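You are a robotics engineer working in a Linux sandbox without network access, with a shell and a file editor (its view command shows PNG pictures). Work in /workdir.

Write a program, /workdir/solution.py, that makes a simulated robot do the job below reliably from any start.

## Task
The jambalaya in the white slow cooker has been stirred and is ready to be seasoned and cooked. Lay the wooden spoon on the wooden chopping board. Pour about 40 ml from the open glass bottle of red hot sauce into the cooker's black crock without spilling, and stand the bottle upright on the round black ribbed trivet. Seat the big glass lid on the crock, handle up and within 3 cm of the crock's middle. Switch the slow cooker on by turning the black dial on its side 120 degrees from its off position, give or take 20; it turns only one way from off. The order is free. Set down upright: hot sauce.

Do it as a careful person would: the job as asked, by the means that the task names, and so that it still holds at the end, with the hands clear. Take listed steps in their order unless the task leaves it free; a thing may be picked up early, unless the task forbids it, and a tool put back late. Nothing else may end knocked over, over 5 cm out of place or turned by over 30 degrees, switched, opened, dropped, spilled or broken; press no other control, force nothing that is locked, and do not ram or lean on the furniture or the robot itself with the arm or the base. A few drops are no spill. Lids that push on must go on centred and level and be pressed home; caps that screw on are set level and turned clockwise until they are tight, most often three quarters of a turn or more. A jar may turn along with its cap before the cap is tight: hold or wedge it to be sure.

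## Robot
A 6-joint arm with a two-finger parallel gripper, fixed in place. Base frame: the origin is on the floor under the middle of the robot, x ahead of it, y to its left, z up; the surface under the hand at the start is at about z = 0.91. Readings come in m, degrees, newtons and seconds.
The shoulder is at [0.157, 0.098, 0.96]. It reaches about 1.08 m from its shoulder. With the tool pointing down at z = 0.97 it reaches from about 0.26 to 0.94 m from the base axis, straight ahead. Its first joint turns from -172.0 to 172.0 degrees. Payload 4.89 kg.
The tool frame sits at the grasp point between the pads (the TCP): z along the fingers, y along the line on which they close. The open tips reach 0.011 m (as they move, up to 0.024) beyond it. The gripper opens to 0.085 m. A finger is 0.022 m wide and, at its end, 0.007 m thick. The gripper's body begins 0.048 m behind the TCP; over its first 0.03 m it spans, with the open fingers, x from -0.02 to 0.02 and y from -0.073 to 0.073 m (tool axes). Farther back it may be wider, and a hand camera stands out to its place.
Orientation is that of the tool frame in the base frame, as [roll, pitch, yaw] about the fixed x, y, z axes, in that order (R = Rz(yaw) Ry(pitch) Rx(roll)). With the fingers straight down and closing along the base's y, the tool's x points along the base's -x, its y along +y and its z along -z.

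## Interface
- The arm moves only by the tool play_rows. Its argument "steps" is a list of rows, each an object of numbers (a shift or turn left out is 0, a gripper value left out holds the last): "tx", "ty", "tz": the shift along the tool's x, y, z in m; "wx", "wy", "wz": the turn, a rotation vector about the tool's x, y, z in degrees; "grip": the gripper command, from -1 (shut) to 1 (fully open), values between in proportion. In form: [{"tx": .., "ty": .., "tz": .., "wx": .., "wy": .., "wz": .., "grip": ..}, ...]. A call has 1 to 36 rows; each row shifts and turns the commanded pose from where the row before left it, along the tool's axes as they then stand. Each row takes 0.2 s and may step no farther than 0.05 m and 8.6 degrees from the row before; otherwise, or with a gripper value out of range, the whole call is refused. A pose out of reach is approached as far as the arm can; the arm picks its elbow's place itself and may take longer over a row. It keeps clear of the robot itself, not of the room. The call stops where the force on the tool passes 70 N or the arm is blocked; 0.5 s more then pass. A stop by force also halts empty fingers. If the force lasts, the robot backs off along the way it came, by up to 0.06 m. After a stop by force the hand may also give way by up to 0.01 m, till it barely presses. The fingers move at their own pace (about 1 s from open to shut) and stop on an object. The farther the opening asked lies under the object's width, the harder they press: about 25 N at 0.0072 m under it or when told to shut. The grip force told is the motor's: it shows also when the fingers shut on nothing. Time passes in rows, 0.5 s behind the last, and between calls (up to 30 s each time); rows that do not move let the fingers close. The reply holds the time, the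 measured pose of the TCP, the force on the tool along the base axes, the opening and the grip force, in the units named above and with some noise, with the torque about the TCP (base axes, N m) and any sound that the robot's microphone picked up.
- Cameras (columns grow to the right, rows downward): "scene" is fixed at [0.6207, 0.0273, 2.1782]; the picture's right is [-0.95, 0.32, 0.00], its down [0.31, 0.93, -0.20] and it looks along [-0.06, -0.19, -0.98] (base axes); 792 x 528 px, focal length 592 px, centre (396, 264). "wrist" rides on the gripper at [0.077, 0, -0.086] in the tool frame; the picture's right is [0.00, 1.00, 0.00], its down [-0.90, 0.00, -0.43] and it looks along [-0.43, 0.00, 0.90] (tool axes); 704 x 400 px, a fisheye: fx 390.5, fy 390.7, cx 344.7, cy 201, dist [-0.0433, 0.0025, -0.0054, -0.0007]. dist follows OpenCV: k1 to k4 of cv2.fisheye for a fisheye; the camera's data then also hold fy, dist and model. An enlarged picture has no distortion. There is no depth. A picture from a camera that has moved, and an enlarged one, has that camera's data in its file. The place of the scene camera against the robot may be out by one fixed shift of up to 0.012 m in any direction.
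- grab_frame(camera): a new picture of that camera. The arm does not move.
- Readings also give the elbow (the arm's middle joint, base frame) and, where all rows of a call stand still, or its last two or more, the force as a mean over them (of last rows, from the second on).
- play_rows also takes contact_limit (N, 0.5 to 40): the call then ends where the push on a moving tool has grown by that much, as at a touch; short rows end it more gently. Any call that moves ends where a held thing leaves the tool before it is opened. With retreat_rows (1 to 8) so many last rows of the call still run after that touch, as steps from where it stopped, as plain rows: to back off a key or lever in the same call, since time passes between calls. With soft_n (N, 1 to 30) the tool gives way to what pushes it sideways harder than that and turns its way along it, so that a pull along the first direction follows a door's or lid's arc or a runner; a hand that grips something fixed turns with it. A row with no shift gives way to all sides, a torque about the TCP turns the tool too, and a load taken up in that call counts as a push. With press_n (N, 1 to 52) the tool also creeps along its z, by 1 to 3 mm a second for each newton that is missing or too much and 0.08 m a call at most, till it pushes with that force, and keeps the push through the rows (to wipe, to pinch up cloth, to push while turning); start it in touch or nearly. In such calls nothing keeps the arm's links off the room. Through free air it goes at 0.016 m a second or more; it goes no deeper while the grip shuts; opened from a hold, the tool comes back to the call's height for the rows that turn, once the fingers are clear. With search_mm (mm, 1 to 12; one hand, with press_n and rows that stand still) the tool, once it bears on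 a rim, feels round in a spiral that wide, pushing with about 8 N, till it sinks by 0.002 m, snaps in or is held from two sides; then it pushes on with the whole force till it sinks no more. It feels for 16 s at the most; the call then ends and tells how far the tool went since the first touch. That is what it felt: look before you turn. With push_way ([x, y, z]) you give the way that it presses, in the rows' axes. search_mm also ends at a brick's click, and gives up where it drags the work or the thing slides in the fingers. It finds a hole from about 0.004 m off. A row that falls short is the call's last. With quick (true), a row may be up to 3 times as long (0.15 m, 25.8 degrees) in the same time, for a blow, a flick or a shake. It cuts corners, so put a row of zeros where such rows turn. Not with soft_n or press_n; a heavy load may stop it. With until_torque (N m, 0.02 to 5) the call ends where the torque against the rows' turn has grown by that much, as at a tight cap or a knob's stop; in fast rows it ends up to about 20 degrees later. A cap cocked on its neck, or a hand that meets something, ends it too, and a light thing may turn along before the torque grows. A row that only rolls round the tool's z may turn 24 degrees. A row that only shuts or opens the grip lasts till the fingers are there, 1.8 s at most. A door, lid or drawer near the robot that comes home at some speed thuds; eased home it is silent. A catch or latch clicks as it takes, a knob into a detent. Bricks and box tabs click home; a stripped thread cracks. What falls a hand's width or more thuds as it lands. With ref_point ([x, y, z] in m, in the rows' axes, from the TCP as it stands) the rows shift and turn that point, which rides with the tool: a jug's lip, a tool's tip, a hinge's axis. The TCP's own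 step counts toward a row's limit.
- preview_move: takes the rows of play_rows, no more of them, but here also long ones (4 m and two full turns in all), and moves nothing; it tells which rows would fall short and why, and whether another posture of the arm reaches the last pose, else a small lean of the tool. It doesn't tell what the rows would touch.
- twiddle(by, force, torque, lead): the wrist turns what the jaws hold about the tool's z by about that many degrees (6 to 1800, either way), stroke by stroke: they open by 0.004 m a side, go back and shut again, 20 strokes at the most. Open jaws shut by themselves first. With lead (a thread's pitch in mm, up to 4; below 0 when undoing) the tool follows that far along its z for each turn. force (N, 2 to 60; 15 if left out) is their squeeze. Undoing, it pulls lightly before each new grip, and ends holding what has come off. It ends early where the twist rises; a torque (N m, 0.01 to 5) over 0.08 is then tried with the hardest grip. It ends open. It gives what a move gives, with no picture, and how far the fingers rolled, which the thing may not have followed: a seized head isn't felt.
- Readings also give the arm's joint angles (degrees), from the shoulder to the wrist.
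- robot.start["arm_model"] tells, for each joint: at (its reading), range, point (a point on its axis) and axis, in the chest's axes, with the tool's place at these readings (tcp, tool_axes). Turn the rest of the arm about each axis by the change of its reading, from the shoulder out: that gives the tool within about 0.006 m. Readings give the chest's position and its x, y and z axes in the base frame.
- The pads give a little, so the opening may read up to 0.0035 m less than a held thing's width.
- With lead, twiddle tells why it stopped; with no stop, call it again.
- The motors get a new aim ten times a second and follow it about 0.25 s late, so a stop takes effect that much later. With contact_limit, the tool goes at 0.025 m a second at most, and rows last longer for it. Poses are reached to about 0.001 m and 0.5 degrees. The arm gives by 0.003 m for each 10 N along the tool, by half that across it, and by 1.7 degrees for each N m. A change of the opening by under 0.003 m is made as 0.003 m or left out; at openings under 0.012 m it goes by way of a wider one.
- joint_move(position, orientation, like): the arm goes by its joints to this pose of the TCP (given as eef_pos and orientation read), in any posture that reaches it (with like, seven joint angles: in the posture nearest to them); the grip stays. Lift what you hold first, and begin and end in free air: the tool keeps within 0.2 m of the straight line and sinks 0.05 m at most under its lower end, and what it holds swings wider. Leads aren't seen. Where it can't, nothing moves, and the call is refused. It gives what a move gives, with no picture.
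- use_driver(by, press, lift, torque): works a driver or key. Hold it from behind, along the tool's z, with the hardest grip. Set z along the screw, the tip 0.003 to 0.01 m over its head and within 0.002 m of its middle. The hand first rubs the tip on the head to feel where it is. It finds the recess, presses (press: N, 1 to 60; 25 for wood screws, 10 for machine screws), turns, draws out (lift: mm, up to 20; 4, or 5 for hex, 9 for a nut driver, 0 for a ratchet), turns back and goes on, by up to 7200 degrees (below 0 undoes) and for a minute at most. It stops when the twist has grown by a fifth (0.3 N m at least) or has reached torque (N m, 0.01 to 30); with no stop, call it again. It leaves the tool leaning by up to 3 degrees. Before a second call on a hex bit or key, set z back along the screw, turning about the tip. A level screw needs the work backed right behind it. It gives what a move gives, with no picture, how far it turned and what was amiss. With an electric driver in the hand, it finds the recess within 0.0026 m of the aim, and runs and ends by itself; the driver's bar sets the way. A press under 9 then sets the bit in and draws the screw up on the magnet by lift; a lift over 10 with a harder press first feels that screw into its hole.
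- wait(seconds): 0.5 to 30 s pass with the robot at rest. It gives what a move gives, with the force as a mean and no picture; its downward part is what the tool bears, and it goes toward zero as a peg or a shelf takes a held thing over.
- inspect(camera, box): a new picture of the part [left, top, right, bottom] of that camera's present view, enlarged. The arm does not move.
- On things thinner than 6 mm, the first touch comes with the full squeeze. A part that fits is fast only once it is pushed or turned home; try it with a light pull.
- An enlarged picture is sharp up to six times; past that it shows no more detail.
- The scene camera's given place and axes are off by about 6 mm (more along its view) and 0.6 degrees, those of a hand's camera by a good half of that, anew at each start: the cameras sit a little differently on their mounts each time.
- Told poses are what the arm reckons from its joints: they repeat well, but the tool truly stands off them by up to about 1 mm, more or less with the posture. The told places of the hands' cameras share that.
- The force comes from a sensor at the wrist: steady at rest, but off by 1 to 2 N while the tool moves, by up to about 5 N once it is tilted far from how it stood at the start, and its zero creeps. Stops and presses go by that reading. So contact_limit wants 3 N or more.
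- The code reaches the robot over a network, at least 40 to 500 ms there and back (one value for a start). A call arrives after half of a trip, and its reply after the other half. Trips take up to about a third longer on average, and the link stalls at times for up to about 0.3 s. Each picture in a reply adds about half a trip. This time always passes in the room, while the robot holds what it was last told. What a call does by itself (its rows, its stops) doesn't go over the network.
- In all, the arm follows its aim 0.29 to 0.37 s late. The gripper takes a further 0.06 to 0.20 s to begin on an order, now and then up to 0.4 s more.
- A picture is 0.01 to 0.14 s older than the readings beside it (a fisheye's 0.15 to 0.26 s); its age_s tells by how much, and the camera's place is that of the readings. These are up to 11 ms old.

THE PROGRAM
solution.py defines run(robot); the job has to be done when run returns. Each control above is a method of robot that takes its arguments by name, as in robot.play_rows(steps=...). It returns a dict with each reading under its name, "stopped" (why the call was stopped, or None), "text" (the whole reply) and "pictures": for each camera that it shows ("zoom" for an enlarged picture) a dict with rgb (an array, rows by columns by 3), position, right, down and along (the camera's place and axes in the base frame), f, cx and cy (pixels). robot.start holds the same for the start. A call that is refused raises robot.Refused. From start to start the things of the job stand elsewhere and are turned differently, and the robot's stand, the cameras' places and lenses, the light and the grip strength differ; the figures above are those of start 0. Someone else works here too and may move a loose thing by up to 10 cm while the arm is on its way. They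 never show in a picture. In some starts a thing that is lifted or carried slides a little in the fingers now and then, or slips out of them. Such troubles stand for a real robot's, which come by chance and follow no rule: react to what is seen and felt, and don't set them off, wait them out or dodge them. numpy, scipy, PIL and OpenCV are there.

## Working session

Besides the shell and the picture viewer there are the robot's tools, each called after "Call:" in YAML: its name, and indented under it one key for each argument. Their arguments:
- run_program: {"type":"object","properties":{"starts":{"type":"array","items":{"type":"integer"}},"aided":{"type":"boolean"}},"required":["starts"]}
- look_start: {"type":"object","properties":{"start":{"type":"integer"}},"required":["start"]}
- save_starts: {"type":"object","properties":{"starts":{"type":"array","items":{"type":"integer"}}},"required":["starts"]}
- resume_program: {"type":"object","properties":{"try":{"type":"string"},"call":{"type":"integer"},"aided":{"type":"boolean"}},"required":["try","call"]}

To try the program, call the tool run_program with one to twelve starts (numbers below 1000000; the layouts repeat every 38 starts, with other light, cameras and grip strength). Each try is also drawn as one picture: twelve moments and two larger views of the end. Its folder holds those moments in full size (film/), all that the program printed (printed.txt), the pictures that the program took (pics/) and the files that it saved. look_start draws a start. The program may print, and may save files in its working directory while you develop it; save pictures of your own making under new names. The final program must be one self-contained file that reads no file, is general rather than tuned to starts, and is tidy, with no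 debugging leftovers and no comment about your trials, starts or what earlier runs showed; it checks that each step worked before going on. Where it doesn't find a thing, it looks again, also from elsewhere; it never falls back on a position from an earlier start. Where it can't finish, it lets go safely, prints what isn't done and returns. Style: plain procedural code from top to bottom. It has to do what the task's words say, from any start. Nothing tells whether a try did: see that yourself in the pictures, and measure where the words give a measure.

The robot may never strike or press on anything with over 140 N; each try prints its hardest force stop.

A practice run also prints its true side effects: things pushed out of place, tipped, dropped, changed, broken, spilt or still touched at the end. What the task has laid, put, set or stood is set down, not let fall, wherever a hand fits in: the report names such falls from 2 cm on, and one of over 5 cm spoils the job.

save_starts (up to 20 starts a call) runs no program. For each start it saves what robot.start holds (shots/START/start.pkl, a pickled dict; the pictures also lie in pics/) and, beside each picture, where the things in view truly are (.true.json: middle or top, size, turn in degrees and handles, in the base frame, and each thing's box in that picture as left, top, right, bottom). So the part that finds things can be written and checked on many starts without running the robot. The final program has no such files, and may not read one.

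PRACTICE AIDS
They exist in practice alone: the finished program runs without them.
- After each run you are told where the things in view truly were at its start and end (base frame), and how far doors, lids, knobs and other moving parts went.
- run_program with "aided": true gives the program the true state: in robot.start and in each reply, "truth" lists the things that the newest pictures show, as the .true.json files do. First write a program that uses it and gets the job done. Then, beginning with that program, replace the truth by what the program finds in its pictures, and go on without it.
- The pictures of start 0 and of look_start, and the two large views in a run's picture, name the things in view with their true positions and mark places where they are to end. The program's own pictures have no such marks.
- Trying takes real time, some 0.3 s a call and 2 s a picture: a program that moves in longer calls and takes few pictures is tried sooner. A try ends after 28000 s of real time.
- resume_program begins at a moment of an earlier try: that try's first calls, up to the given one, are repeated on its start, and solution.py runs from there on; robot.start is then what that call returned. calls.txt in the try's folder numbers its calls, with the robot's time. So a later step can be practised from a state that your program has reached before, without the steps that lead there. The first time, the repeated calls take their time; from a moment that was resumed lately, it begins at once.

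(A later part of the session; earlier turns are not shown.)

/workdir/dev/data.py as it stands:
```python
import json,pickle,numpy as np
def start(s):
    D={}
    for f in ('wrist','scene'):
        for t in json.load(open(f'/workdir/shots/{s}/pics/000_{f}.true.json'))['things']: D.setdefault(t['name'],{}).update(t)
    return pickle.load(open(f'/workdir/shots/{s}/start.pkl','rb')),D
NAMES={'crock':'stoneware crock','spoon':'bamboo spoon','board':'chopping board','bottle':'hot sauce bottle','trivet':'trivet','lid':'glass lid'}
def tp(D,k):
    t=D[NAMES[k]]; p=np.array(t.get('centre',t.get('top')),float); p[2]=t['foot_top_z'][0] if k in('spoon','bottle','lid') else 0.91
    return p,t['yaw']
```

```bash
cd /workdir && cat dev/aided2.py dev/spy.py dev/lib.py
```

```text
def snap(job,tag,camera='wrist',box=None):
    pause(job); job.robot.tag=tag
    r=job.robot.grab_frame(camera=camera) if box is None else job.robot.inspect(camera=camera,box=box)
    use(job)
def use(job):
    for k,t in job.robot.T.items():
        if k=='dial': continue
        p=np.array(t.get('centre',t.get('top'))); p[2]=t['foot_top_z'][0] if k in('spoon','bottle','lid') else COUNTER
        job.things[k]=standing(p,t['yaw'])
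def say(job,tag): print(tag,job.robot.n,job.now['time_s'],np.round(job.now['eef_pos'],4),job.now['ft_force'],job.now['opening'],job.now['gripper_force'],(job.now['stopped'] or '')[:90])
def grab(job,name,load):
    set_opening(job,0); say(job,'closed '+name); use(job)
    job.holding=name; job.grip=compose(inverse(tool_pose(job)),job.things[name])
    load=np.array(load,float); job.load=np.column_stack([job.grip[0]+load[:,:3]@job.grip[1].T,load[:,3]]); held(job)
def held(job):
    if job.now['opening']<0.005 or job.now['gripper_force']<5:
        say(job,'LOST'); job.holding=None; job.load=np.zeros((0,4)); snap(job,'lost'); snap(job,'lost','scene'); set_opening(job,0.085); move(job,shifted(tool_pose(job),UP*0.05)); raise Failed('lost')
def release(job,w):
    set_opening(job,w); job.things[job.holding]=compose(tool_pose(job),job.grip); job.holding=None; job.load=np.zeros((0,4))
def views(target,dists,elevs,dirs):
    return [[camera_at(target-heading(a)*d*np.cos(np.radians(e))+UP*d*np.sin(np.radians(e)),target,-heading(a)-UP)] for d in dists for e in elevs for a in dirs]
def do_spoon(job):
    c=job.things['crock'][0]+UP*CROCK_TOP; b=bearing(c)
    travel(job,roomiest(job,views(c-heading(b)*0.035,[0.36,0.33,0.3],[65,58,50],[b]))[0]); snap(job,'crock')
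    for k in range(2):
        p,R=job.things['spoon']; g=p+R[:,0]*0.02; a=b+wrap(angle_of(R[:,0])-b,180)
        poses=roomiest(job,[[(g+UP*0.017+UP*0.09,pointing(a,d)),(g+UP*0.017,pointing(a,d))] for d in (90,80,70)],without=['crock'],tips=False)
        if k==0: travel(job,poses[0]); snap(job,'spoonpre')
    set_opening(job,0.06); move(job,poses[0]); move(job,poses[1],0.01,contact_limit=8); say(job,'at spoon')
    grab(job,'spoon',[(x,0,0,0.03) for x in (-0.14,-0.07,0,0.07,0.13)])
    move(job,shifted(tool_pose(job),UP*0.07),0.01); say(job,'lifted'); snap(job,'spoonheld'); held(job)
    for k in range(2):
        p,R=job.things['board']
        opts=[compose(standing(p+UP*BOARD_TOP,angle_of(R[:,0])+f),inverse(job.grip)) for f in (0,180)]
        opts.sort(key=lambda o:np.linalg.norm(turn_between(tool_pose(job)[1],o[1])))
        poses=roomiest(job,[[shifted(o,UP*0.2+o[1][:,0]*0.06),shifted(o,UP*0.2),o] for o in opts],tips=False)
        if k==0: travel(job,poses[0]); snap(job,'board'); snap(job,'board','scene'); held(job)
    move(job,poses[1]); move(job,shifted(poses[2],UP*0.025)); move(job,shifted(poses[2],-UP*0.01),0.003,contact_limit=5); say(job,'spoon down'); print(poses[2][0])
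    release(job,0.05); move(job,poses[1]); set_opening(job,0.085); move(job,poses[0]); snap(job,'spoonlaid')
def pour_pose(job,a,tilt):
    c=job.things['crock'][0]; t=np.radians(tilt)
    grip_dir=angle_of(inverse(job.grip)[1][:,2])
    R=turn(heading(a),tilt)@turn(UP,a-grip_dir-5)
    mouth=c+heading(a-90)*-0.02+UP*(CROCK_TOP+0.09+0.2*max(np.cos(t),0)**1.5)
    return compose((mouth-R[:,2]*BOTTLE_HEIGHT,R),inverse(job.grip))
def take_bottle(job):
    snap(job,'scene','scene')
    for k in range(3):
        p=job.things['bottle'][0]; b=bearing(p); g=p+UP*0.088
        poses=roomiest(job,[[(g-heading(b+a)*0.15+UP*0.15,pointing(b+a,55)),(g-heading(b+a)*0.12+UP*0.04,pointing(b+a,30)),(g-heading(b+a)*0.05,pointing(b+a,30)),(g,pointing(b+a,30))] for a in (60,50,70,40,80,90,100,30,110,120)],without=['bottle'],tips=False,enough=0.025)
        if k<2: travel(job,poses[k]); snap(job,['bottlefar','bottlepre'][k])
    move(job,poses[2]); move(job,poses[3],0.01,contact_limit=6); say(job,'at bottle')
    grab(job,'bottle',[(0,0,z,0.023) for z in (0.02,0.06,0.1,0.14,0.17)])
    move(job,shifted(tool_pose(job),UP*0.08),0.01); say(job,'lifted'); snap(job,'bottleheld'); held(job)
    pour(job); place_bottle(job)
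def pour(job):
    b=bearing(job.things['crock'][0])
    opts={a:[pour_pose(job,b+a,t) for t in (0,30,60,80,95)] for a in (65,60,70,55,75,50,80,85,90)}
    best=roomiest(job,list(opts.values()),enough=0.02); a=b+[k for k in opts if opts[k] is best][0]; print('pour dir',a-b)
    travel(job,best[0]); snap(job,'p0'); held(job); now=0
    for t in TILTS:
        if t is None: snap(job,'z%g'%now,box=[145,0,545,400]); continue
        if t<0:
            print('   ',[float(pause(job,1.0)[2]) for i in range(int(-t))])
            continue
        follow(job,[pour_pose(job,a,x) for x in np.linspace(now,t,int(abs(t-now)/3)+2)[1:]]); now=t; say(job,'tilt %g'%t); held(job)
def place_bottle(job):
    for k in range(2):
        p=job.things['trivet'][0]+UP*TRIVET_TOP; b=bearing(p); gd=angle_of(inverse(job.grip)[1][:,2])
        opts=[compose(standing(p,b+a-gd),inverse(job.grip)) for a in (60,50,70,40,80,90,100,30,110,120)]
        poses=roomiest(job,[[(o[0]+UP*0.1-unit(o[1][:,2]*[1,1,0])*0.12-o[1][:,1]*0.09,o[1]@turn([0,1,0],18)),shifted(o,UP*0.04),o] for o in opts],tips=False,enough=0.025)
        if k==0: travel(job,poses[0]); snap(job,'trivet'); snap(job,'trivet','scene'); held(job)
    move(job,poses[1]); move(job,shifted(poses[2],UP*0.015)); move(job,shifted(poses[2],-UP*0.01),0.003,contact_limit=5); say(job,'bottle down'); print(poses[2][0])
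    release(job,0.085); back=-unit(poses[2][1][:,2]*[1,1,0])
    move(job,shifted(poses[2],back*0.06),0.01); move(job,shifted(poses[2],back*0.12+UP*0.04)); snap(job,'bottleput')
def do_lid(job):
    p=job.things['lid'][0]+UP*0.04; b=bearing(p)
    travel(job,roomiest(job,views(p,[0.3],[65,55],[b,b+30,b+60]))[0]); snap(job,'lid')
    for k in range(2):
        p,R=job.things['lid']; g=p+UP*(LID_HANDLE+0.003); a=b+wrap(angle_of(R[:,0])-b,180)
        poses=roomiest(job,[[(g+UP*0.1-heading(x)*0.04,pointing(x,d)),(g+UP*0.04,pointing(x,d)),(g,pointing(x,d))] for d in (70,75) for x in (a,a+180)],without=['lid'],tips=False)
        if k==0: travel(job,poses[0]); snap(job,'lidpre')
    set_opening(job,0.06); move(job,poses[1]); move(job,poses[2],0.01,contact_limit=8); say(job,'at lid')
    grab(job,'lid',[(*(heading(a)[:2]*0.1),0.01,0.02) for a in range(0,360,30)]); f0=pause(job,1)
    move(job,shifted(tool_pose(job),UP*0.08),0.01); say(job,'lifted'); print(pause(job,1)-f0); snap(job,'lidheld'); held(job)
    p=job.things['crock'][0]+UP*LID_SEAT; b=bearing(p); gd=angle_of(inverse(job.grip)[1][:,2])
    opts=[compose(standing(p,b+a-gd),inverse(job.grip)) for a in (0,15,-15,30)]
    poses=roomiest(job,[[shifted(o,UP*0.06),o] for o in opts],tips=False)
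    travel(job,poses[0]); snap(job,'lidover'); held(job)
    move(job,shifted(poses[1],UP*0.025)); move(job,shifted(poses[1],-UP*0.02),0.003,contact_limit=10); say(job,'lid down'); print(poses[1][0])
    release(job,0.06); job.covered=True; move(job,shifted(poses[1],UP*0.05),0.01); set_opening(job,0.085)
    c=job.things['crock'][0]+UP*CROCK_TOP
    travel(job,roomiest(job,views(c,[0.36,0.33,0.3],[65,58,50],[b]))[0]); snap(job,'lidput')
def dial_pose(D,n,tilt,az,cam,back=0):
    R=turn(-n,az)@axes(-n*np.cos(np.radians(tilt))-UP*np.sin(np.radians(tilt)),UP*cam)
    return D+n*back-R[:,2]*0.0,R
def do_dial(job):
    c=job.things['crock'][0]; n=heading(angle_of(job.things['crock'][1][:,0])-90); D=c+UP*DIAL_HEIGHT+n*DIAL_FOOT
    travel(job,roomiest(job,views(D,[0.3,0.27],[40,50],[angle_of(-n)+a for a in (30,45,60)]))[0]); snap(job,'dial')
    stroke=30
    opts=[]
    for tilt in (20,15,25,10):
        for az in (10,20,15,0,30):
            for cam in (-1,1):
                tip=0.0205*np.cos(np.radians(tilt))+0.011*np.sin(np.radians(tilt))+0.002
                ps=[dial_pose(D+n*tip,n,tilt,az+x,cam) for x in (0,stroke/2,stroke)]
                ps=[(p+(R[:,2]-n*(R[:,2]@n))*-0.014,R) for p,R in ps]
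                opts.append([shifted(ps[0],-ps[0][1][:,2]*0.06+UP*0.02)]+ps)
    poses=roomiest(job,opts,tips=False,enough=0.02); print([i for i,o in enumerate(opts) if o is poses],[joints_for(p).round() for p in poses],[clearance(job,joints_for(p),tips=False).round(3) for p in poses])
    travel(job,poses[0]); snap(job,'dialpre'); set_opening(job,0.06)
    move(job,shifted(poses[1],n*0.025),0.01); move(job,poses[1],0.005,contact_limit=8); say(job,'at dial')
    for k in range(4):
        f0=pause(job); set_opening(job,0); say(job,'closed'); print(pause(job)-f0,job.now['moment'])
        follow(job,straight(poses[1],poses[2],0.01,3)+straight(poses[2],poses[3],0.01,3)); say(job,'turned'); print(job.now['moment'])
        set_opening(job,0.06); print(job.robot.T['dial']['now'])
        if k<3: follow(job,straight(poses[3],poses[2],0.01,5)+straight(poses[2],poses[1],0.01,5))
        if k==1: snap(job,'dialopen')
    move(job,shifted(poses[3],n*0.025),0.01); move(job,poses[0]); snap(job,'dialend')
TILTS=[None,60,None,72,None,78,-3,None,82,-5,None,86,-6,None,75,None,0,None]
def run(robot):
    robot=Spy(robot)
    job=SimpleNamespace(robot=robot,now=robot.start,things={},holding=None,load=np.zeros((0,4)),covered=False); robot.job=job; use(job)
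    try:
        for step in (do_spoon,take_bottle,do_lid,do_dial):
            for attempt in range(2):
                try: step(job); break
                except Failed as e:
                    print('FAILED',step.__name__,e); use(job)
                    if job.holding: return
    finally: robot.save()


# ---------------------------------------------------------------- development only: logging against the truth
import pickle
NAMES={'stoneware crock':'crock','bamboo spoon':'spoon','chopping board':'board','hot sauce bottle':'bottle','trivet':'trivet','glass lid':'lid','heat dial':'dial'}
class Spy:
    def __init__(s,robot):
        s.robot=robot; s.Refused=robot.Refused; s.start=robot.start; s.T={}; s.calls=[]; s.pics=[]; s.n=0; s.tag=''; s.last={}; s.now=robot.start; s.job=None
        s.take('start',robot.start)
    def take(s,name,r):
        for t in r.get('truth',[]) or []:
            if t['name'] in NAMES: s.T[NAMES[t['name']]]={**s.T.get(NAMES[t['name']],{}),**t}
        if 'eef_pos' in r: s.now=r
        now={k:v for k,v in s.now.items() if k not in('pictures','truth','arm_model','text')}
        s.calls.append((s.n,name,now,dict(s.T)))
        st=s.job and {k:pickle.loads(pickle.dumps(v)) for k,v in vars(s.job).items() if k not in('robot','now')}
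        for cam,c in (r.get('pictures') or {}).items(): s.pics.append((s.tag+':'+cam,c,dict(s.T),now,s.n,st))
        tcp=np.array(now['eef_pos']); R=Rotation.from_euler('xyz',now['orientation'],degrees=True).as_matrix()
        for k,t in s.T.items():
            if k=='dial': continue
            p=np.array(t.get('centre',t.get('top'))); rel=R.T@(p-tcp); held=now['gripper_force']>5 and now['opening']>0.004 and np.linalg.norm(rel)<0.08
            if k in s.last:
                p0,rel0,held0,t0=s.last[k]
                if held and held0:
                    if np.linalg.norm(rel-rel0)>0.0035: print(f'   !! call {s.n} t={now["time_s"]} {k} SLID in hand',(rel-rel0).round(4),'tilt',t.get('tilt'))
                elif np.linalg.norm(p-p0)>0.0035 and not (held and not held0 and np.linalg.norm(p-p0)<0.01): print(f'   !! call {s.n} t={now["time_s"]} {name} {k} MOVED',p0,'->',p,'yaw',t0['yaw'],t['yaw'],'tilt',t.get('tilt'),'held',held0,held,'tcp',tcp,'dist %.3f'%np.linalg.norm(tcp-p0))
            s.last[k]=(p,rel,held,t)
        if r.get('heard'): print(f'   .. call {s.n} heard',r['heard'])
        s.n+=1
    def __getattr__(s,name):
        f=getattr(s.robot,name)
        def g(**kw):
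            r=f(**kw); s.take(name,r); return r
        return g
    def save(s):
        pickle.dump(s.pics,open('log.pkl','wb')); pickle.dump(s.calls,open('calls.pkl','wb'))
import sys,pickle,glob,os,time
sys.path.insert(0,'/workdir/dev')
import data
G={}
for f in sorted(glob.glob('/workdir/src/[a-y]_*.py')): exec(compile(open(f).read(),f,'exec'),globals())
def mkjob(now,st=None):
    j=SimpleNamespace(now=now,things={},holding=None,load=np.zeros((0,4)),covered=False)
    if st: vars(j).update(st)
    return j
def truth(T):
    out={}
    for k,t in T.items():
        if k=='dial': out[k]=(np.array(t['centre']),angle_of(-np.array(t['axis']))); continue
        p=np.array(t.get('centre',t.get('top')),float); p[2]=t['foot_top_z'][0] if k in('spoon','bottle','lid') else 0.91
        out[k]=(p,t['yaw'])
    return out
def starts(rng=range(40)):
    for s in rng:
        r,D=data.start(s)
        yield s,r,truth({k:D[n] for k,n in data.NAMES.items() if n in D})
def logs(pattern,tags):
    for d in sorted(sum([glob.glob('/workdir/'+g) for g in pattern.split(',')],[])):
        if not os.path.exists(d+'/log.pkl'): continue
        for i,(tag,c,T,now,n,st) in enumerate(pickle.load(open(d+'/log.pkl','rb'))):
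            if any(tag.startswith(t) for t in tags): yield f'{d.split("/")[-1]}/{i}:{tag}',c,truth(T),mkjob(now,st),T
def sheet(ims,cols,path='/workdir/view/a.png',W=None):
    if W: ims=[cv2.resize(i,(W,int(W*i.shape[0]/i.shape[1])),interpolation=cv2.INTER_AREA) for i in ims]
    H=max(i.shape[0] for i in ims);W=max(i.shape[1] for i in ims)
    ims=[cv2.copyMakeBorder(i,0,H-i.shape[0],0,W-i.shape[1],cv2.BORDER_CONSTANT) for i in ims]
    while len(ims)%cols: ims.append(ims[0]*0)
    cv2.imwrite(path,np.vstack([np.hstack(ims[i:i+cols]) for i in range(0,len(ims),cols)]))
def label(im,t):
    im=np.ascontiguousarray(im); cv2.putText(im,str(t),(4,22),0,0.7,(0,255,255),2); return im
def mapim(v):
    v=v['maps']
    im=np.dstack([(v['dark']+1)*100,(v['wood']+1)*127,(v['red']+1)*127]); im[np.isnan(im)]=90; return im.astype(np.uint8)

np.set_printoptions(suppress=True,linewidth=200,precision=3)
def prep(job,c,load=True): return masked(with_maps(c),robot_balls(job,load))
def crock_balls(p): return np.array([[*(p+UP*h),0.14] for h in (0.13,0.17)])

def calib(c,job):
    t=tool_pose(job); f=refine(with_maps(c),fingers_shape(),t,t[1].T*0.002,spread=5); return t[1].T@(t[0]-f.place),f.score
CAL={}
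def calibrated(n,c,job):
    d=n.split('/')[0]
    if d not in CAL: CAL[d]=max([calib(cc,j) for _,cc,_,j,_ in logs('runs/'+d,['']) if cc.get('model')=='fisheye' and j.now['opening']>0.084][:6],key=lambda x:x[1])[0]
    return {**c,'position':c['position']+tool_pose(job)[1]@CAL[d]} if np.linalg.norm(c['position']-tool_pose(job)[0])<0.2 else c
```

```bash
cd /workdir && cat dev/sheet2.py dev/showlog.py dev/t_wrist.py dev/t_scene.py; sed -n 1,200p dev/aided1.py | grep -n -A14 "def volume\|def capacity"; python dev/sheet2.py 'runs/014_start[25]' 450 z0 z60 z72 z78 z82 z86 z75; ls runs/014_start2
```

```text
import sys,pickle,cv2,numpy as np,glob
# usage: sheet2.py 'glob' width tag1 tag2 ...   (rows = tags, columns = runs)
ds=sorted(sum([glob.glob(g) for g in sys.argv[1].split(',')],[])); W=int(sys.argv[2]); tags=sys.argv[3:]
cols=[]
for d in ds:
    log=pickle.load(open(d+'/log.pkl','rb')); col=[]
    for t in tags:
        e=[x for x in log if x[0].startswith(t)]
        H=W if t.startswith('z') else int(W*400/704)
        im=cv2.resize(e[0][1]['rgb'][...,::-1],(W,H),interpolation=cv2.INTER_AREA) if e else np.zeros((H,W,3),np.uint8)
        im=im.copy(); cv2.putText(im,d.split('start')[-1]+' '+t,(4,16),0,0.5,(0,255,255),1); col.append(im)
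    cols.append(np.vstack(col))
cv2.imwrite('view/a.png',np.hstack(cols))
import sys,pickle,cv2,numpy as np,glob
d=sorted(glob.glob(sys.argv[1]))[-1]; cols=int(sys.argv[2]); W=int(sys.argv[3]); sel=sys.argv[4:] 
log=pickle.load(open(d+'/log.pkl','rb')); ims=[]
for i,(tag,c,*_) in enumerate(log):
    if sel and not any(s==str(i) or (not s.isdigit() and tag.startswith(s)) for s in sel): continue
    im=c['rgb'][...,::-1].copy(); s=min(W/im.shape[1],W*0.8/im.shape[0]) ; im=cv2.resize(im,None,fx=s,fy=s,interpolation=cv2.INTER_AREA)
    cv2.putText(im,f'{i} {tag}',(4,16),0,0.5,(0,255,255),1); ims.append(im)
R=[]
for i in range(0,len(ims),cols):
    row=ims[i:i+cols]; H=max(x.shape[0] for x in row)
    row=np.hstack([cv2.copyMakeBorder(x,0,H-x.shape[0],0,2,0) for x in row]); R.append(row)
Wm=max(r.shape[1] for r in R)
cv2.imwrite('view/a.png',np.vstack([cv2.copyMakeBorder(r,0,0,0,Wm-r.shape[1],0) for r in R]))
from lib import *
rng=np.random.default_rng(0)
pat=sys.argv[1]
for spec in sys.argv[2:]:
    tag,k=spec.split('=')
    for n,c,T,job,_ in logs(pat,[tag]):
        out=[]
        for cal in (0,1):
            v=prep(job,calibrated(n,c,job) if cal else c); p,y=T[k]
            if k not in('crock','spoon'): v=masked(v,crock_balls(T['crock'][0])) if 'scene' in n else v
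            t=time.time(); fits=search(v,k,p+heading(rng.uniform(0,360))*0.08,0.14)
            f=fits[0]; e=f.place-p; look=unit((p-c['position'])*[1,1,0]); bad=[g.score for g in fits if apart(g.place,f.place)>0.05]
            out.append('%.2f seen %.2f next %.2f  along %5.1f side %5.1f yaw %5.1f'%(f.score,f.seen,max(bad+[-1]),e@look*1e3,e@np.cross(UP,look)*1e3,wrap(angle_of(f.pose[1][:,0])-y,360 if k=='spoon' else 180) if k not in('bottle','trivet') else 0))
        print('%-34s %-6s'%(n,k),out[0][25:],'|',out[1],'%.2fs'%(time.time()-t))
from lib import *
names=sys.argv[1].split(',')
R={k:[] for k in names}
for s,r,T in starts():
    v0=prep(mkjob(r),r['pictures']['scene']); v1=masked(v0,crock_balls(T['crock'][0]))
    for k in names:
        if k not in T: continue
        v=v0 if k in('crock','spoon') else v1; t=time.time(); p,y=T[k]
        fits=search(v,k,*((T['crock'][0]*[1,1,0]+UP*p[2],0.12) if k=='spoon' else (np.array([0.4,0,p[2]]),0.85)),keep=5)
        good=[f for f in fits if apart(f[0][0],p)<0.05]; bad=[f for f in fits if apart(f[0][0],p)>=0.1]
        g=good[0] if good else None
        row=(s,g[1] if g else -1,g[2] if g else 0,apart(g[0][0],p) if g else 1,wrap(angle_of(g[0][1][:,0])-y,360 if k=='spoon' else 180) if g else 0,bad[0][1] if bad else -1,time.time()-t)
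        R[k].append(row)
        if row[1]-row[5]<0.15: print(k,np.round(row,3),bad and bad[0][0][0].round(2),p)
for k in names:
    a=np.array(R[k]); print(k,'score',np.percentile(a[:,1],[0,10,50,100]).round(2),'seen',a[:,2].min().round(2),'err',np.percentile(a[:,3],[50,90,100]).round(3),'yaw',np.percentile(abs(a[:,4]),[50,90,100]).round(1),'false',np.percentile(a[:,5],[50,90,100]).round(2),'t',a[:,6].mean().round(2))
45:def volume(tilt,d):
46-    h=np.linspace(0.004,0.183,360); r=np.interp(h,*PROFILE.T); t=np.radians(tilt)
47-    y=np.clip((d-h*np.cos(t))/max(np.sin(t),1e-4)/r,-1,1)
48-    return (r*r*(np.pi-np.arccos(y)+y*np.sqrt(1-y*y))).mean()*0.179e6
49:def capacity(tilt): return volume(tilt,0.183*np.cos(np.radians(tilt))-0.008*np.sin(np.radians(tilt)))
50-def pour_pose(job,a,tilt):
51-    c=job.things['crock'][0]; t=np.radians(tilt)
52-    grip_dir=angle_of(inverse(job.grip)[1][:,2])
53-    R=turn(heading(a),tilt)@turn(UP,a-grip_dir-5)
54-    mouth=c+heading(a-90)*-0.02+UP*(CROCK_TOP+0.09+0.2*max(np.cos(t),0)**1.5)
55-    return compose((mouth-R[:,2]*BOTTLE_HEIGHT,R),inverse(job.grip))
56-def take_bottle(job):
57-    snap(job,'scene','scene')
58-    for k in range(2):
59-        p=job.things['bottle'][0]; b=bearing(p); g=p+UP*0.088
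60-        poses=roomiest(job,[[(g-heading(b+a)*0.12+UP*0.04,pointing(b+a,30)),(g-heading(b+a)*0.05,pointing(b+a,30)),(g,pointing(b+a,30))] for a in (60,50,70,40,80,90,100,30,110,120)],without=['bottle'],tips=False,enough=0.025)
61-        if k==0: travel(job,poses[0]); snap(job,'bottlepre')
62-    move(job,poses[1]); move(job,poses[2],0.01,contact_limit=6); say(job,'at bottle'); snap(job,'bottleopen')
63-    grab(job,'bottle',[(0,0,z,0.023) for z in (0.02,0.06,0.1,0.14,0.17)])
calls.pkl
calls.txt
film
film.png
log.pkl
pics
printed.txt
solution.py
```

View /workdir/start0/pics/000_scene.png

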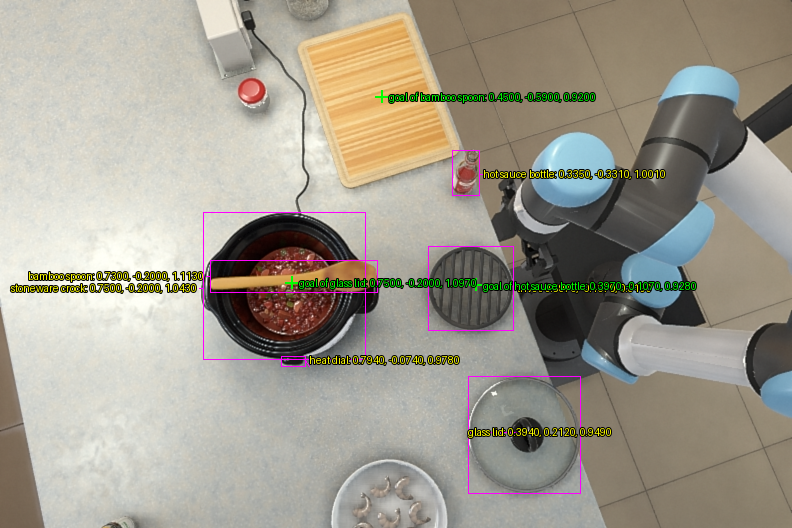

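```bash
cd /workdir && python dev/showlog.py 'runs/014_start2' 4 440 z p0 bottleheld
```

```text
(no output)
```

View /workdir/view/a.png

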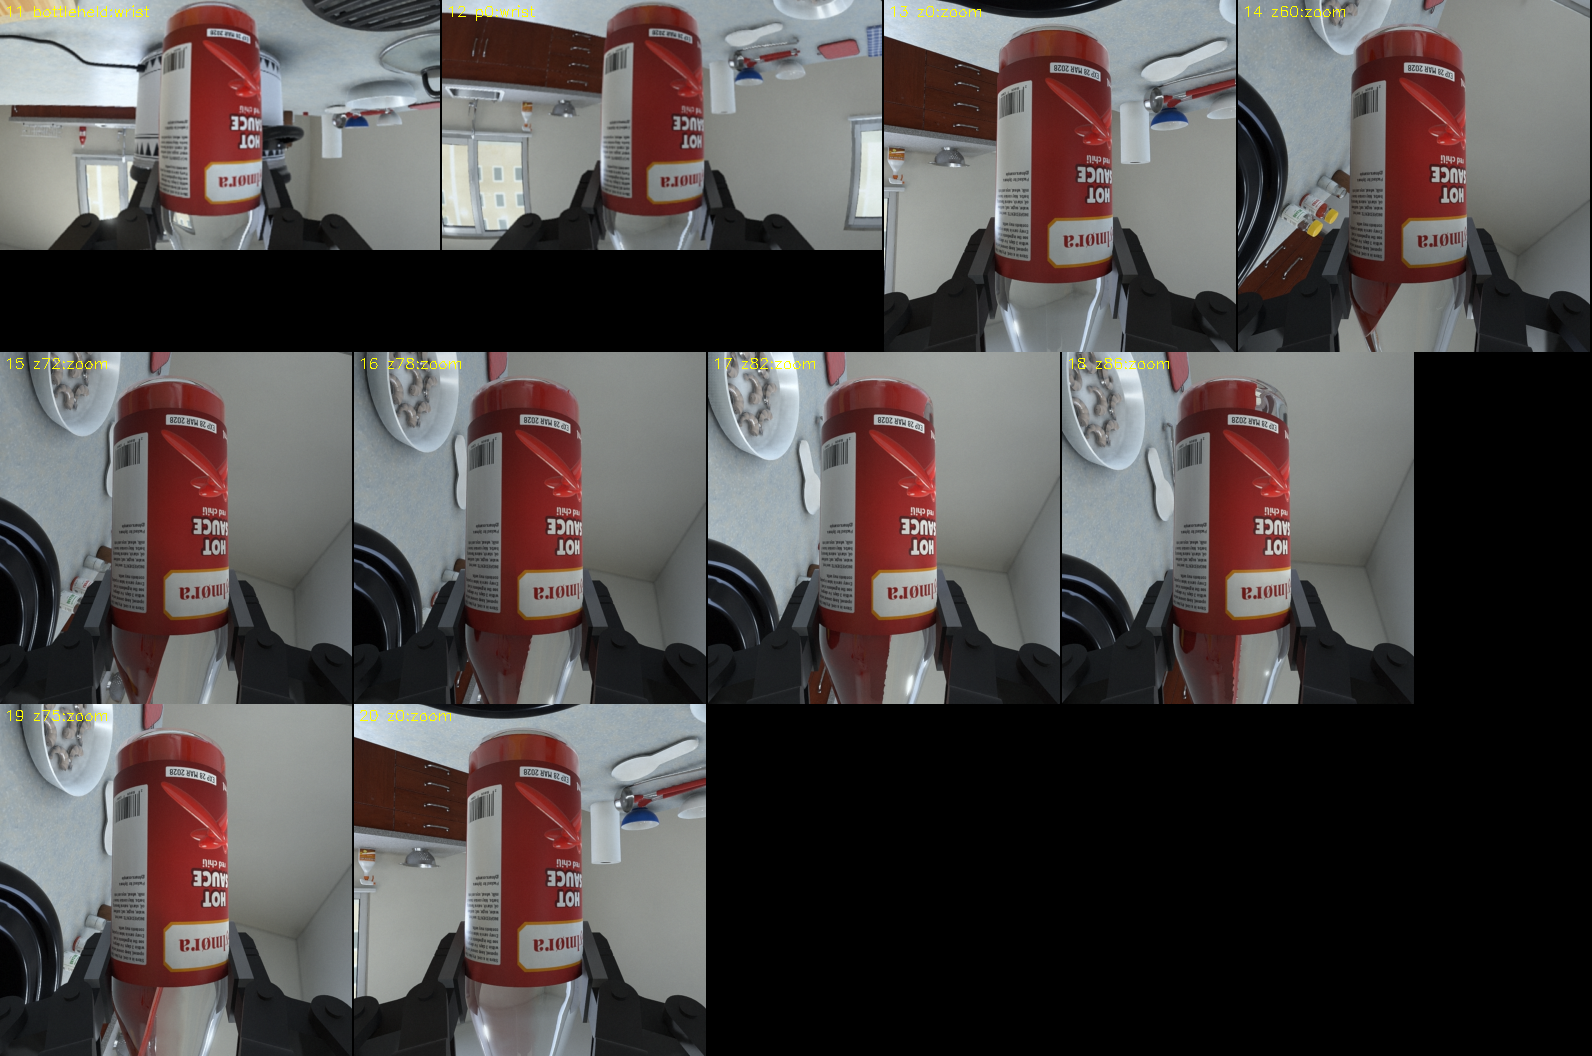

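```bash
cd /workdir && cat runs/014_start2/printed.txt; cat runs/014_start5/printed.txt | sed -n 1,60p; python - <<'E'
import pickle
L=pickle.load(open('runs/014_start2/log.pkl','rb'))
for k,v in L[16][2].items(): print(k,v)
E
```

```text
at spoon 10 13.2 [ 0.7107 -0.2453  1.1272] [-0.2, 0.5, -0.5] 0.0605 0.0 
closed spoon 11 15.1 [ 0.7107 -0.2453  1.1271] [-0.3, 0.4, -0.4] 0.0256 30.2 
lifted 12 17.4 [ 0.7106 -0.245   1.1964] [-0.1, 0.2, -1.2] 0.0256 30.5 
   !! call 21 t=33.0 board SLID in hand [-0.0002  0.0003 -0.0175] tilt None
spoon down 22 33.0 [ 0.451  -0.6193  0.9446] [-0.4, -0.4, -0.3] 0.0256 30.3 stopped in row 9: the force on the tool changed by as much as was asked; the commanded pos
[ 0.4505846  -0.62014457  0.9371    ]
   !! call 22 t=34.6 play_rows spoon MOVED [ 0.45  -0.639  0.931] -> [ 0.45  -0.639  0.925] yaw 87.0 87.0 tilt 0 held True False tcp [ 0.451  -0.6193  0.9446] dist 0.024
at bottle 38 54.3 [ 0.4579 -0.3452  0.9988] [-3.4, 2.6, -0.4] 0.0848 0.0 
closed bottle 39 57.0 [ 0.4577 -0.3452  0.9989] [-3.3, 2.6, -0.5] 0.0441 29.6 
lifted 40 59.2 [ 0.4587 -0.3453  1.0781] [-3.1, 3.2, -2.8] 0.0441 29.4 
pour dir 65.0
tilt 60 48 73.1 [ 0.6781 -0.1791  1.224 ] [-1.5, 2.2, -4.4] 0.0441 29.7 
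tilt 72 51 75.9 [ 0.6714 -0.1729  1.2047] [-0.7, 1.9, -4.8] 0.0441 29.3 
tilt 78 54 78.3 [ 0.6706 -0.1716  1.1996] [-0.7, 2.3, -4.7] 0.0441 29.7 
    [-4.74, -4.71, -4.67]
tilt 82 60 85.2 [ 0.6702 -0.17    1.1967] [-1.2, 2.5, -4.4] 0.0441 30.1 
    [-4.66, -4.64, -4.67, -4.67, -4.66]
tilt 86 68 95.1 [ 0.6693 -0.1699  1.1976] [-0.7, 2.4, -5.0] 0.0441 29.7 
    [-4.82, -4.75, -4.67, -4.69, -4.72, -4.7]
tilt 75 77 107.1 [ 0.6708 -0.1721  1.2024] [-0.9, 1.9, -5.0] 0.0441 29.5 
tilt 0 80 114.1 [ 0.7354 -0.236   1.3052] [-2.3, 2.6, -3.5] 0.0441 29.4 
bottle down 90 128.2 [ 0.4207 -0.1971  1.017 ] [-2.7, 3.1, -0.8] 0.0441 29.1 stopped in row 8: the force on the tool changed by as much as was asked; the commanded pos
[ 0.41974839 -0.19725825  1.0169    ]
at lid 104 149.7 [0.4698 0.0568 0.9848] [-1.4, 0.9, 0.1] 0.0601 0.1 
closed lid 105 151.6 [0.4695 0.0569 0.9849] [-0.9, 1.0, 0.1] 0.0124 30.1 
lifted 107 155.4 [0.4695 0.057  1.0643] [-1.5, 0.9, -6.5] 0.0124 29.6 
[ 0.96 -0.18 -7.69]
lid down 115 171.0 [ 0.7499 -0.2501  1.172 ] [-2.0, 1.1, -1.8] 0.0124 30.5 stopped in row 12: the force on the tool changed by as much as was asked; the commanded po
[ 0.74949508 -0.24992887  1.1719    ]
[26] [array([  1.,  58.,  31.,  53., 148., 131.]), array([ -2.,  53.,  49.,  70., 150., 125.]), array([ -2.,  48.,  60.,  86., 154., 131.]), array([ -1.,  46.,  69., 103., 158., 135.])] [np.float64(0.021), np.float64(0.017), np.float64(0.015), np.float64(0.009)]
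at dial 130 191.6 [ 0.7997 -0.1059  0.9832] [-1.4, 2.0, 2.9] 0.0601 0.0 
closed 132 194.3 [ 0.7996 -0.1055  0.9833] [-1.6, 2.1, 3.1] 0.0443 29.0 
[-0.02  0.36  0.46] [0.24, -0.19, 0.1]
turned 134 198.2 [ 0.7971 -0.1045  0.9825] [-2.0, 5.8, 3.7] 0.0443 29.5 
[0.46, -0.18, 0.36]
30.3
closed 138 204.8 [ 0.7996 -0.1064  0.9837] [-1.0, 1.8, 3.5] 0.0443 29.5 
[0.03 0.09 0.71] [0.36, -0.23, -0.09]
   .. call 139 heard click
turned 140 208.8 [ 0.7969 -0.1051  0.9828] [0.7, -0.5, 4.2] 0.0443 29.6 
[0.53, -0.27, 0.46]
60.1
closed 146 217.0 [ 0.7997 -0.1058  0.985 ] [2.2, 1.5, 3.3] 0.0441 29.5 
[3.3  0.73 1.12] [0.39, -0.35, 0.99]
turned 148 220.9 [ 0.7964 -0.1048  0.9842] [-0.9, 2.9, 8.6] 0.0441 29.3 
[0.38, -0.17, 0.23]
90.9
closed 152 228.5 [ 0.7994 -0.1061  0.9828] [1.9, 2.2, 4.2] 0.0441 29.3 
[3.23 0.82 2.02] [0.21, -0.23, 0.01]
   .. call 153 heard click
turned 154 232.4 [ 0.7969 -0.1052  0.9824] [3.9, 1.8, 3.5] 0.0441 29.6 
[0.44, -0.24, 0.72]
120.2
   !! call 4 t=7.5 play_rows trivet MOVED [ 0.433 -0.219  0.928] -> [ 0.433 -0.219  0.919] yaw -175.0 -175.0 tilt 0 held False False tcp [ 0.7606 -0.2936  1.217 ] dist 0.443
at spoon 10 17.5 [ 0.7609 -0.2949  1.1273] [-0.5, -1.0, -0.1] 0.0605 0.0 
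closed spoon 11 19.9 [ 0.7609 -0.2949  1.1274] [-0.6, -0.5, 0.1] 0.0255 43.3 
lifted 12 22.6 [ 0.7608 -0.2947  1.1971] [-0.6, 0.0, -1.5] 0.0255 43.0 
   !! call 20 t=39.4 play_rows spoon MOVED [ 0.5   -0.689  1.123] -> [ 0.501 -0.679  0.925] yaw 87.0 87.0 tilt 0 held True False tcp [ 0.5005 -0.6713  0.9632] dist 0.161
spoon down 22 40.1 [ 0.5004 -0.6713  0.9631] [-0.1, -0.5, 1.0] 0.0 34.2 stopped in row 1: the held thing left the tool; the commanded pose is now the measured one
[ 0.50101744 -0.67025703  0.9374    ]
at bottle 38 69.0 [ 0.4016 -0.4203  0.9979] [-1.9, -0.1, -0.4] 0.0847 0.1 
closed bottle 39 72.0 [ 0.4021 -0.4206  0.998 ] [-1.8, 0.1, -0.4] 0.0444 42.3 
lifted 40 74.9 [ 0.4024 -0.4205  1.0783] [-2.4, 0.1, -2.1] 0.0444 42.0 
pour dir 60.0
tilt 60 48 93.3 [ 0.7373 -0.2195  1.2231] [-3.3, 1.9, -2.9] 0.0444 42.0 
tilt 72 51 97.5 [ 0.7318 -0.2137  1.2043] [-3.2, 1.6, -2.0] 0.0444 41.6 
tilt 78 54 101.3 [ 0.7308 -0.2107  1.1986] [-4.2, 2.2, -1.4] 0.0444 41.6 
    [-1.31, -1.29, -1.3]
tilt 82 60 110.7 [ 0.7303 -0.2102  1.1968] [-3.5, 2.8, -2.1] 0.0444 41.8 
    [-2.15, -2.14, -2.15, -2.14, -2.16]
tilt 86 68 124.0 [ 0.729  -0.2093  1.1968] [-4.0, 2.6, -1.9] 0.0444 41.5 
    [-1.77, -1.7, -1.68, -1.63, -1.65, -1.64]
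tilt 75 77 139.6 [ 0.7314 -0.2118  1.2014] [-3.8, 1.4, -1.9] 0.0444 41.7 
tilt 0 80 148.0 [ 0.7867 -0.2853  1.3048] [-2.2, -0.3, -1.6] 0.0444 41.6 
bottle down 90 166.9 [ 0.4336 -0.2196  1.0163] [-1.5, -0.4, 0.3] 0.0444 41.0 stopped in row 8: the force on the tool changed by as much as was asked; the commanded pos
[ 0.43320712 -0.21957193  1.016     ]
at lid 104 195.1 [0.4687 0.0623 0.9838] [-1.5, 0.3, 0.0] 0.0605 0.2 
closed lid 105 197.6 [0.4687 0.0623 0.9838] [-0.4, -0.1, 0.0] 0.0123 42.9 
lifted 107 202.4 [0.4696 0.0621 1.0634] [0.0, -0.3, -5.8] 0.0123 42.4 
[ 1.73 -0.52 -6.74]
lid down 116 223.7 [ 0.7996 -0.2992  1.171 ] [-0.6, -0.8, -2.6] 0.0123 42.4 stopped in row 13: the force on the tool changed by as much as was asked; the commanded po
[ 0.79976194 -0.29964882  1.1708    ]
[20] [array([ -2.,  61.,  28.,  63., 152., 130.]), array([ -5.,  57.,  44.,  82., 154., 122.]), array([ -5.,  53.,  56., 102., 157., 125.]), array([ -4.,  52.,  64., 122., 161., 127.])] [np.float64(0.016), np.float64(0.018), np.float64(0.014), np.float64(0.011)]
at dial 131 250.7 [ 0.8487 -0.1547  0.984 ] [-1.9, -0.1, 3.5] 0.0601 0.0 
closed 133 255.2 [ 0.8488 -0.1546  0.9839] [0.0, -0.3, 4.1] 0.0436 41.8 
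[0.72 0.25 1.58] [0.5, -0.24, 0.21]
turned 135 260.2 [ 0.8459 -0.1535  0.9824] [7.6, 2.0, 3.8] 0.0436 41.5 
[0.33, -0.12, 0.88]
29.7
closed 139 268.7 [ 0.848  -0.1578  0.9835] [-3.8, 1.1, 5.8] 0.0449 41.5 
[0.65 0.39 1.26] [0.36, -0.23, -0.44]
   .. call 140 heard click
turned 141 273.7 [ 0.8452 -0.156   0.9823] [-3.5, -2.1, 5.0] 0.0449 41.7 
[0.54, -0.13, 0.12]
59.0
closed 147 284.3 [ 0.849  -0.1537  0.9841] [-2.7, 1.0, 3.7] 0.044 41.9 
[-3.95  2.29  0.81] [0.43, -0.24, 0.46]
turned 149 289.2 [ 0.8462 -0.1524  0.9826] [1.8, 6.6, 3.0] 0.044 41.6 
[0.44, -0.08, 0.2]
89.6
closed 153 298.1 [ 0.8478 -0.1585  0.9834] [0.9, -1.0, 3.1] 0.0451 41.5 
[0.13 0.35 1.13] [0.35, -0.21, 0.19]
   .. call 154 heard click
turned 155 303.2 [ 0.8455 -0.1578  0.9822] [-6.7, -4.6, 3.6] 0.0451 41.7 
[0.61, -0.17, 0.13]
119.2
spoon {'name': 'bamboo spoon', 'centre': [0.45, -0.639, 0.925], 'size': [0.3, 0.058, 0.007], 'yaw': 87.0, 'tilt': 0, 'foot_top_z': [0.921, 0.928], 'handles': [[0.446, -0.714, 0.925]]}
board {'name': 'chopping board', 'top': [0.45, -0.64, 0.92], 'size': [0.32, 0.22], 'yaw': -93.0}
bottle {'name': 'hot sauce bottle', 'centre': [0.672, -0.173, 1.2], 'size': [0.046, 0.046, 0.183], 'yaw': -125.0, 'tilt': 78, 'foot_top_z': [1.15, 1.251]}
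crock {'name': 'stoneware crock', 'centre': [0.75, -0.25, 1.043], 'size': [0.295, 0.272, 0.134], 'yaw': 161.0, 'tilt': 0, 'foot_top_z': [0.976, 1.11], 'handles': [[0.618, -0.205, 1.103], [0.882, -0.296, 1.103]]}
trivet {'name': 'trivet', 'top': [0.42, -0.197, 0.928], 'size': [0.18, 0.18, 0.018], 'yaw': -10.0, 'centre': [0.42, -0.197, 0.919], 'tilt': 0, 'foot_top_z': [0.91, 0.928]}
lid {'name': 'glass lid', 'centre': [0.47, 0.057, 0.949], 'size': [0.23, 0.23, 0.078], 'yaw': 0.0, 'tilt': 0, 'foot_top_z': [0.91, 0.988], 'handles': [[0.47, 0.057, 0.98]]}
dial {'name': 'heat dial', 'centre': [0.793, -0.124, 0.978], 'handles': [[0.795, -0.12, 0.978]], 'moves': 'turns', 'axis': [-0.33, -0.95, 0.0], 'pivot': [0.791, -0.131, 0.978], 'now': 0.0, 'shut_open': [0.0, 180.0]}
```

```bash
cd /workdir && python dev/sheet2.py 'runs/014_start[25]' 704 dial: dialpre dialend lidput; python - <<'E'
import sys; sys.path.insert(0,'dev')
import data
for s in range(40):
    r,D=data.start(s); d=D.get('heat dial'); 
    print(s, d and (d.get('axis'),d.get('now'),d.get('shut_open')), end=' | ')
print(sorted(set(sum([list(data.start(s)[1]) for s in range(40)],[]))))
E
```

```text
0 ([-0.33, -0.95, 0.0], 0.0, [0.0, 180.0]) | 1 ([-0.33, -0.95, 0.0], 0.0, [0.0, 180.0]) | 2 ([-0.33, -0.95, 0.0], 0.0, [0.0, 180.0]) | 3 ([-0.33, -0.95, 0.0], 0.0, [0.0, 180.0]) | 4 ([-0.33, -0.95, 0.0], 0.0, [0.0, 180.0]) | 5 ([-0.33, -0.95, 0.0], 0.0, [0.0, 180.0]) | 6 ([-0.33, -0.95, 0.0], 0.0, [0.0, 180.0]) | 7 ([-0.33, -0.95, 0.0], 0.0, [0.0, 180.0]) | 8 ([-0.33, -0.95, 0.0], 0.0, [0.0, 180.0]) | 9 None | 10 ([-0.33, -0.95, 0.0], 0.0, [0.0, 180.0]) | 11 None | 12 ([-0.33, -0.95, 0.0], 0.0, [0.0, 180.0]) | 13 ([-0.33, -0.95, 0.0], 0.0, [0.0, 180.0]) | 14 ([-0.33, -0.95, 0.0], 0.0, [0.0, 180.0]) | 15 ([-0.33, -0.95, 0.0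], 0.0, [0.0, 180.0]) | 16 ([-0.33, -0.95, 0.0], 0.0, [0.0, 180.0]) | 17 ([-0.33, -0.95, 0.0], 0.0, [0.0, 180.0]) | 18 ([-0.33, -0.95, 0.0], 0.0, [0.0, 180.0]) | 19 ([-0.33, -0.95, 0.0], 0.0, [0.0, 180.0]) | 20 ([-0.33, -0.95, 0.0], 0.0, [0.0, 180.0]) | 21 ([-0.33, -0.95, 0.0], 0.0, [0.0, 180.0]) | 22 ([0.44, -0.9, 0.0], 0.0, [0.0, 180.0]) | 23 ([-0.33, -0.95, 0.0], 0.0, [0.0, 180.0]) | 24 ([-0.33, -0.95, 0.0], 0.0, [0.0, 180.0]) | 25 ([-0.33, -0.95, 0.0], 0.0, [0.0, 180.0]) | 26 ([-0.33, -0.95, 0.0], 0.0, [0.0, 180.0]) | 27 ([-0.33, -0.95, 0.0], 0.0, [0.0, 180.0]) | 28 None | 29 ([-0.33, -0.95, 0.0], 0.0, [0.0, 180.0]) | 30 ([-0.33, -0.95, 0.0], 0.0, [0.0, 180.0]) | 31 ([-0.33, -0.95, 0.0], 0.0, [0.0, 180.0]) | 32 ([-0.33, -0.95, 0.0], 0.0, [0.0, 180.0]) | 33 ([-0.33, -0.95, 0.0], 0.0, [0.0, 180.0]) | 34 ([-0.33, -0.95, 0.0], 0.0, [0.0, 180.0]) | 35 ([-0.33, -0.95, 0.0], 0.0, [0.0, 180.0]) | 36 ([-0.33, -0.95, 0.0], 0.0, [0.0, 180.0]) | 37 ([-0.33, -0.95, 0.0], 0.0, [0.0, 180.0]) | 38 ([-0.33, -0.95, 0.0], 0.0, [0.0, 180.0]) | 39 ([-0.33, -0.95, 0.0], 0.0, [0.0, 180.0]) | ['bamboo spoon', 'chopping board', 'crock rim', 'glass lid', 'heat dial', 'hot sauce bottle', 'slow cooker', 'stoneware crock', 'trivet']
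```

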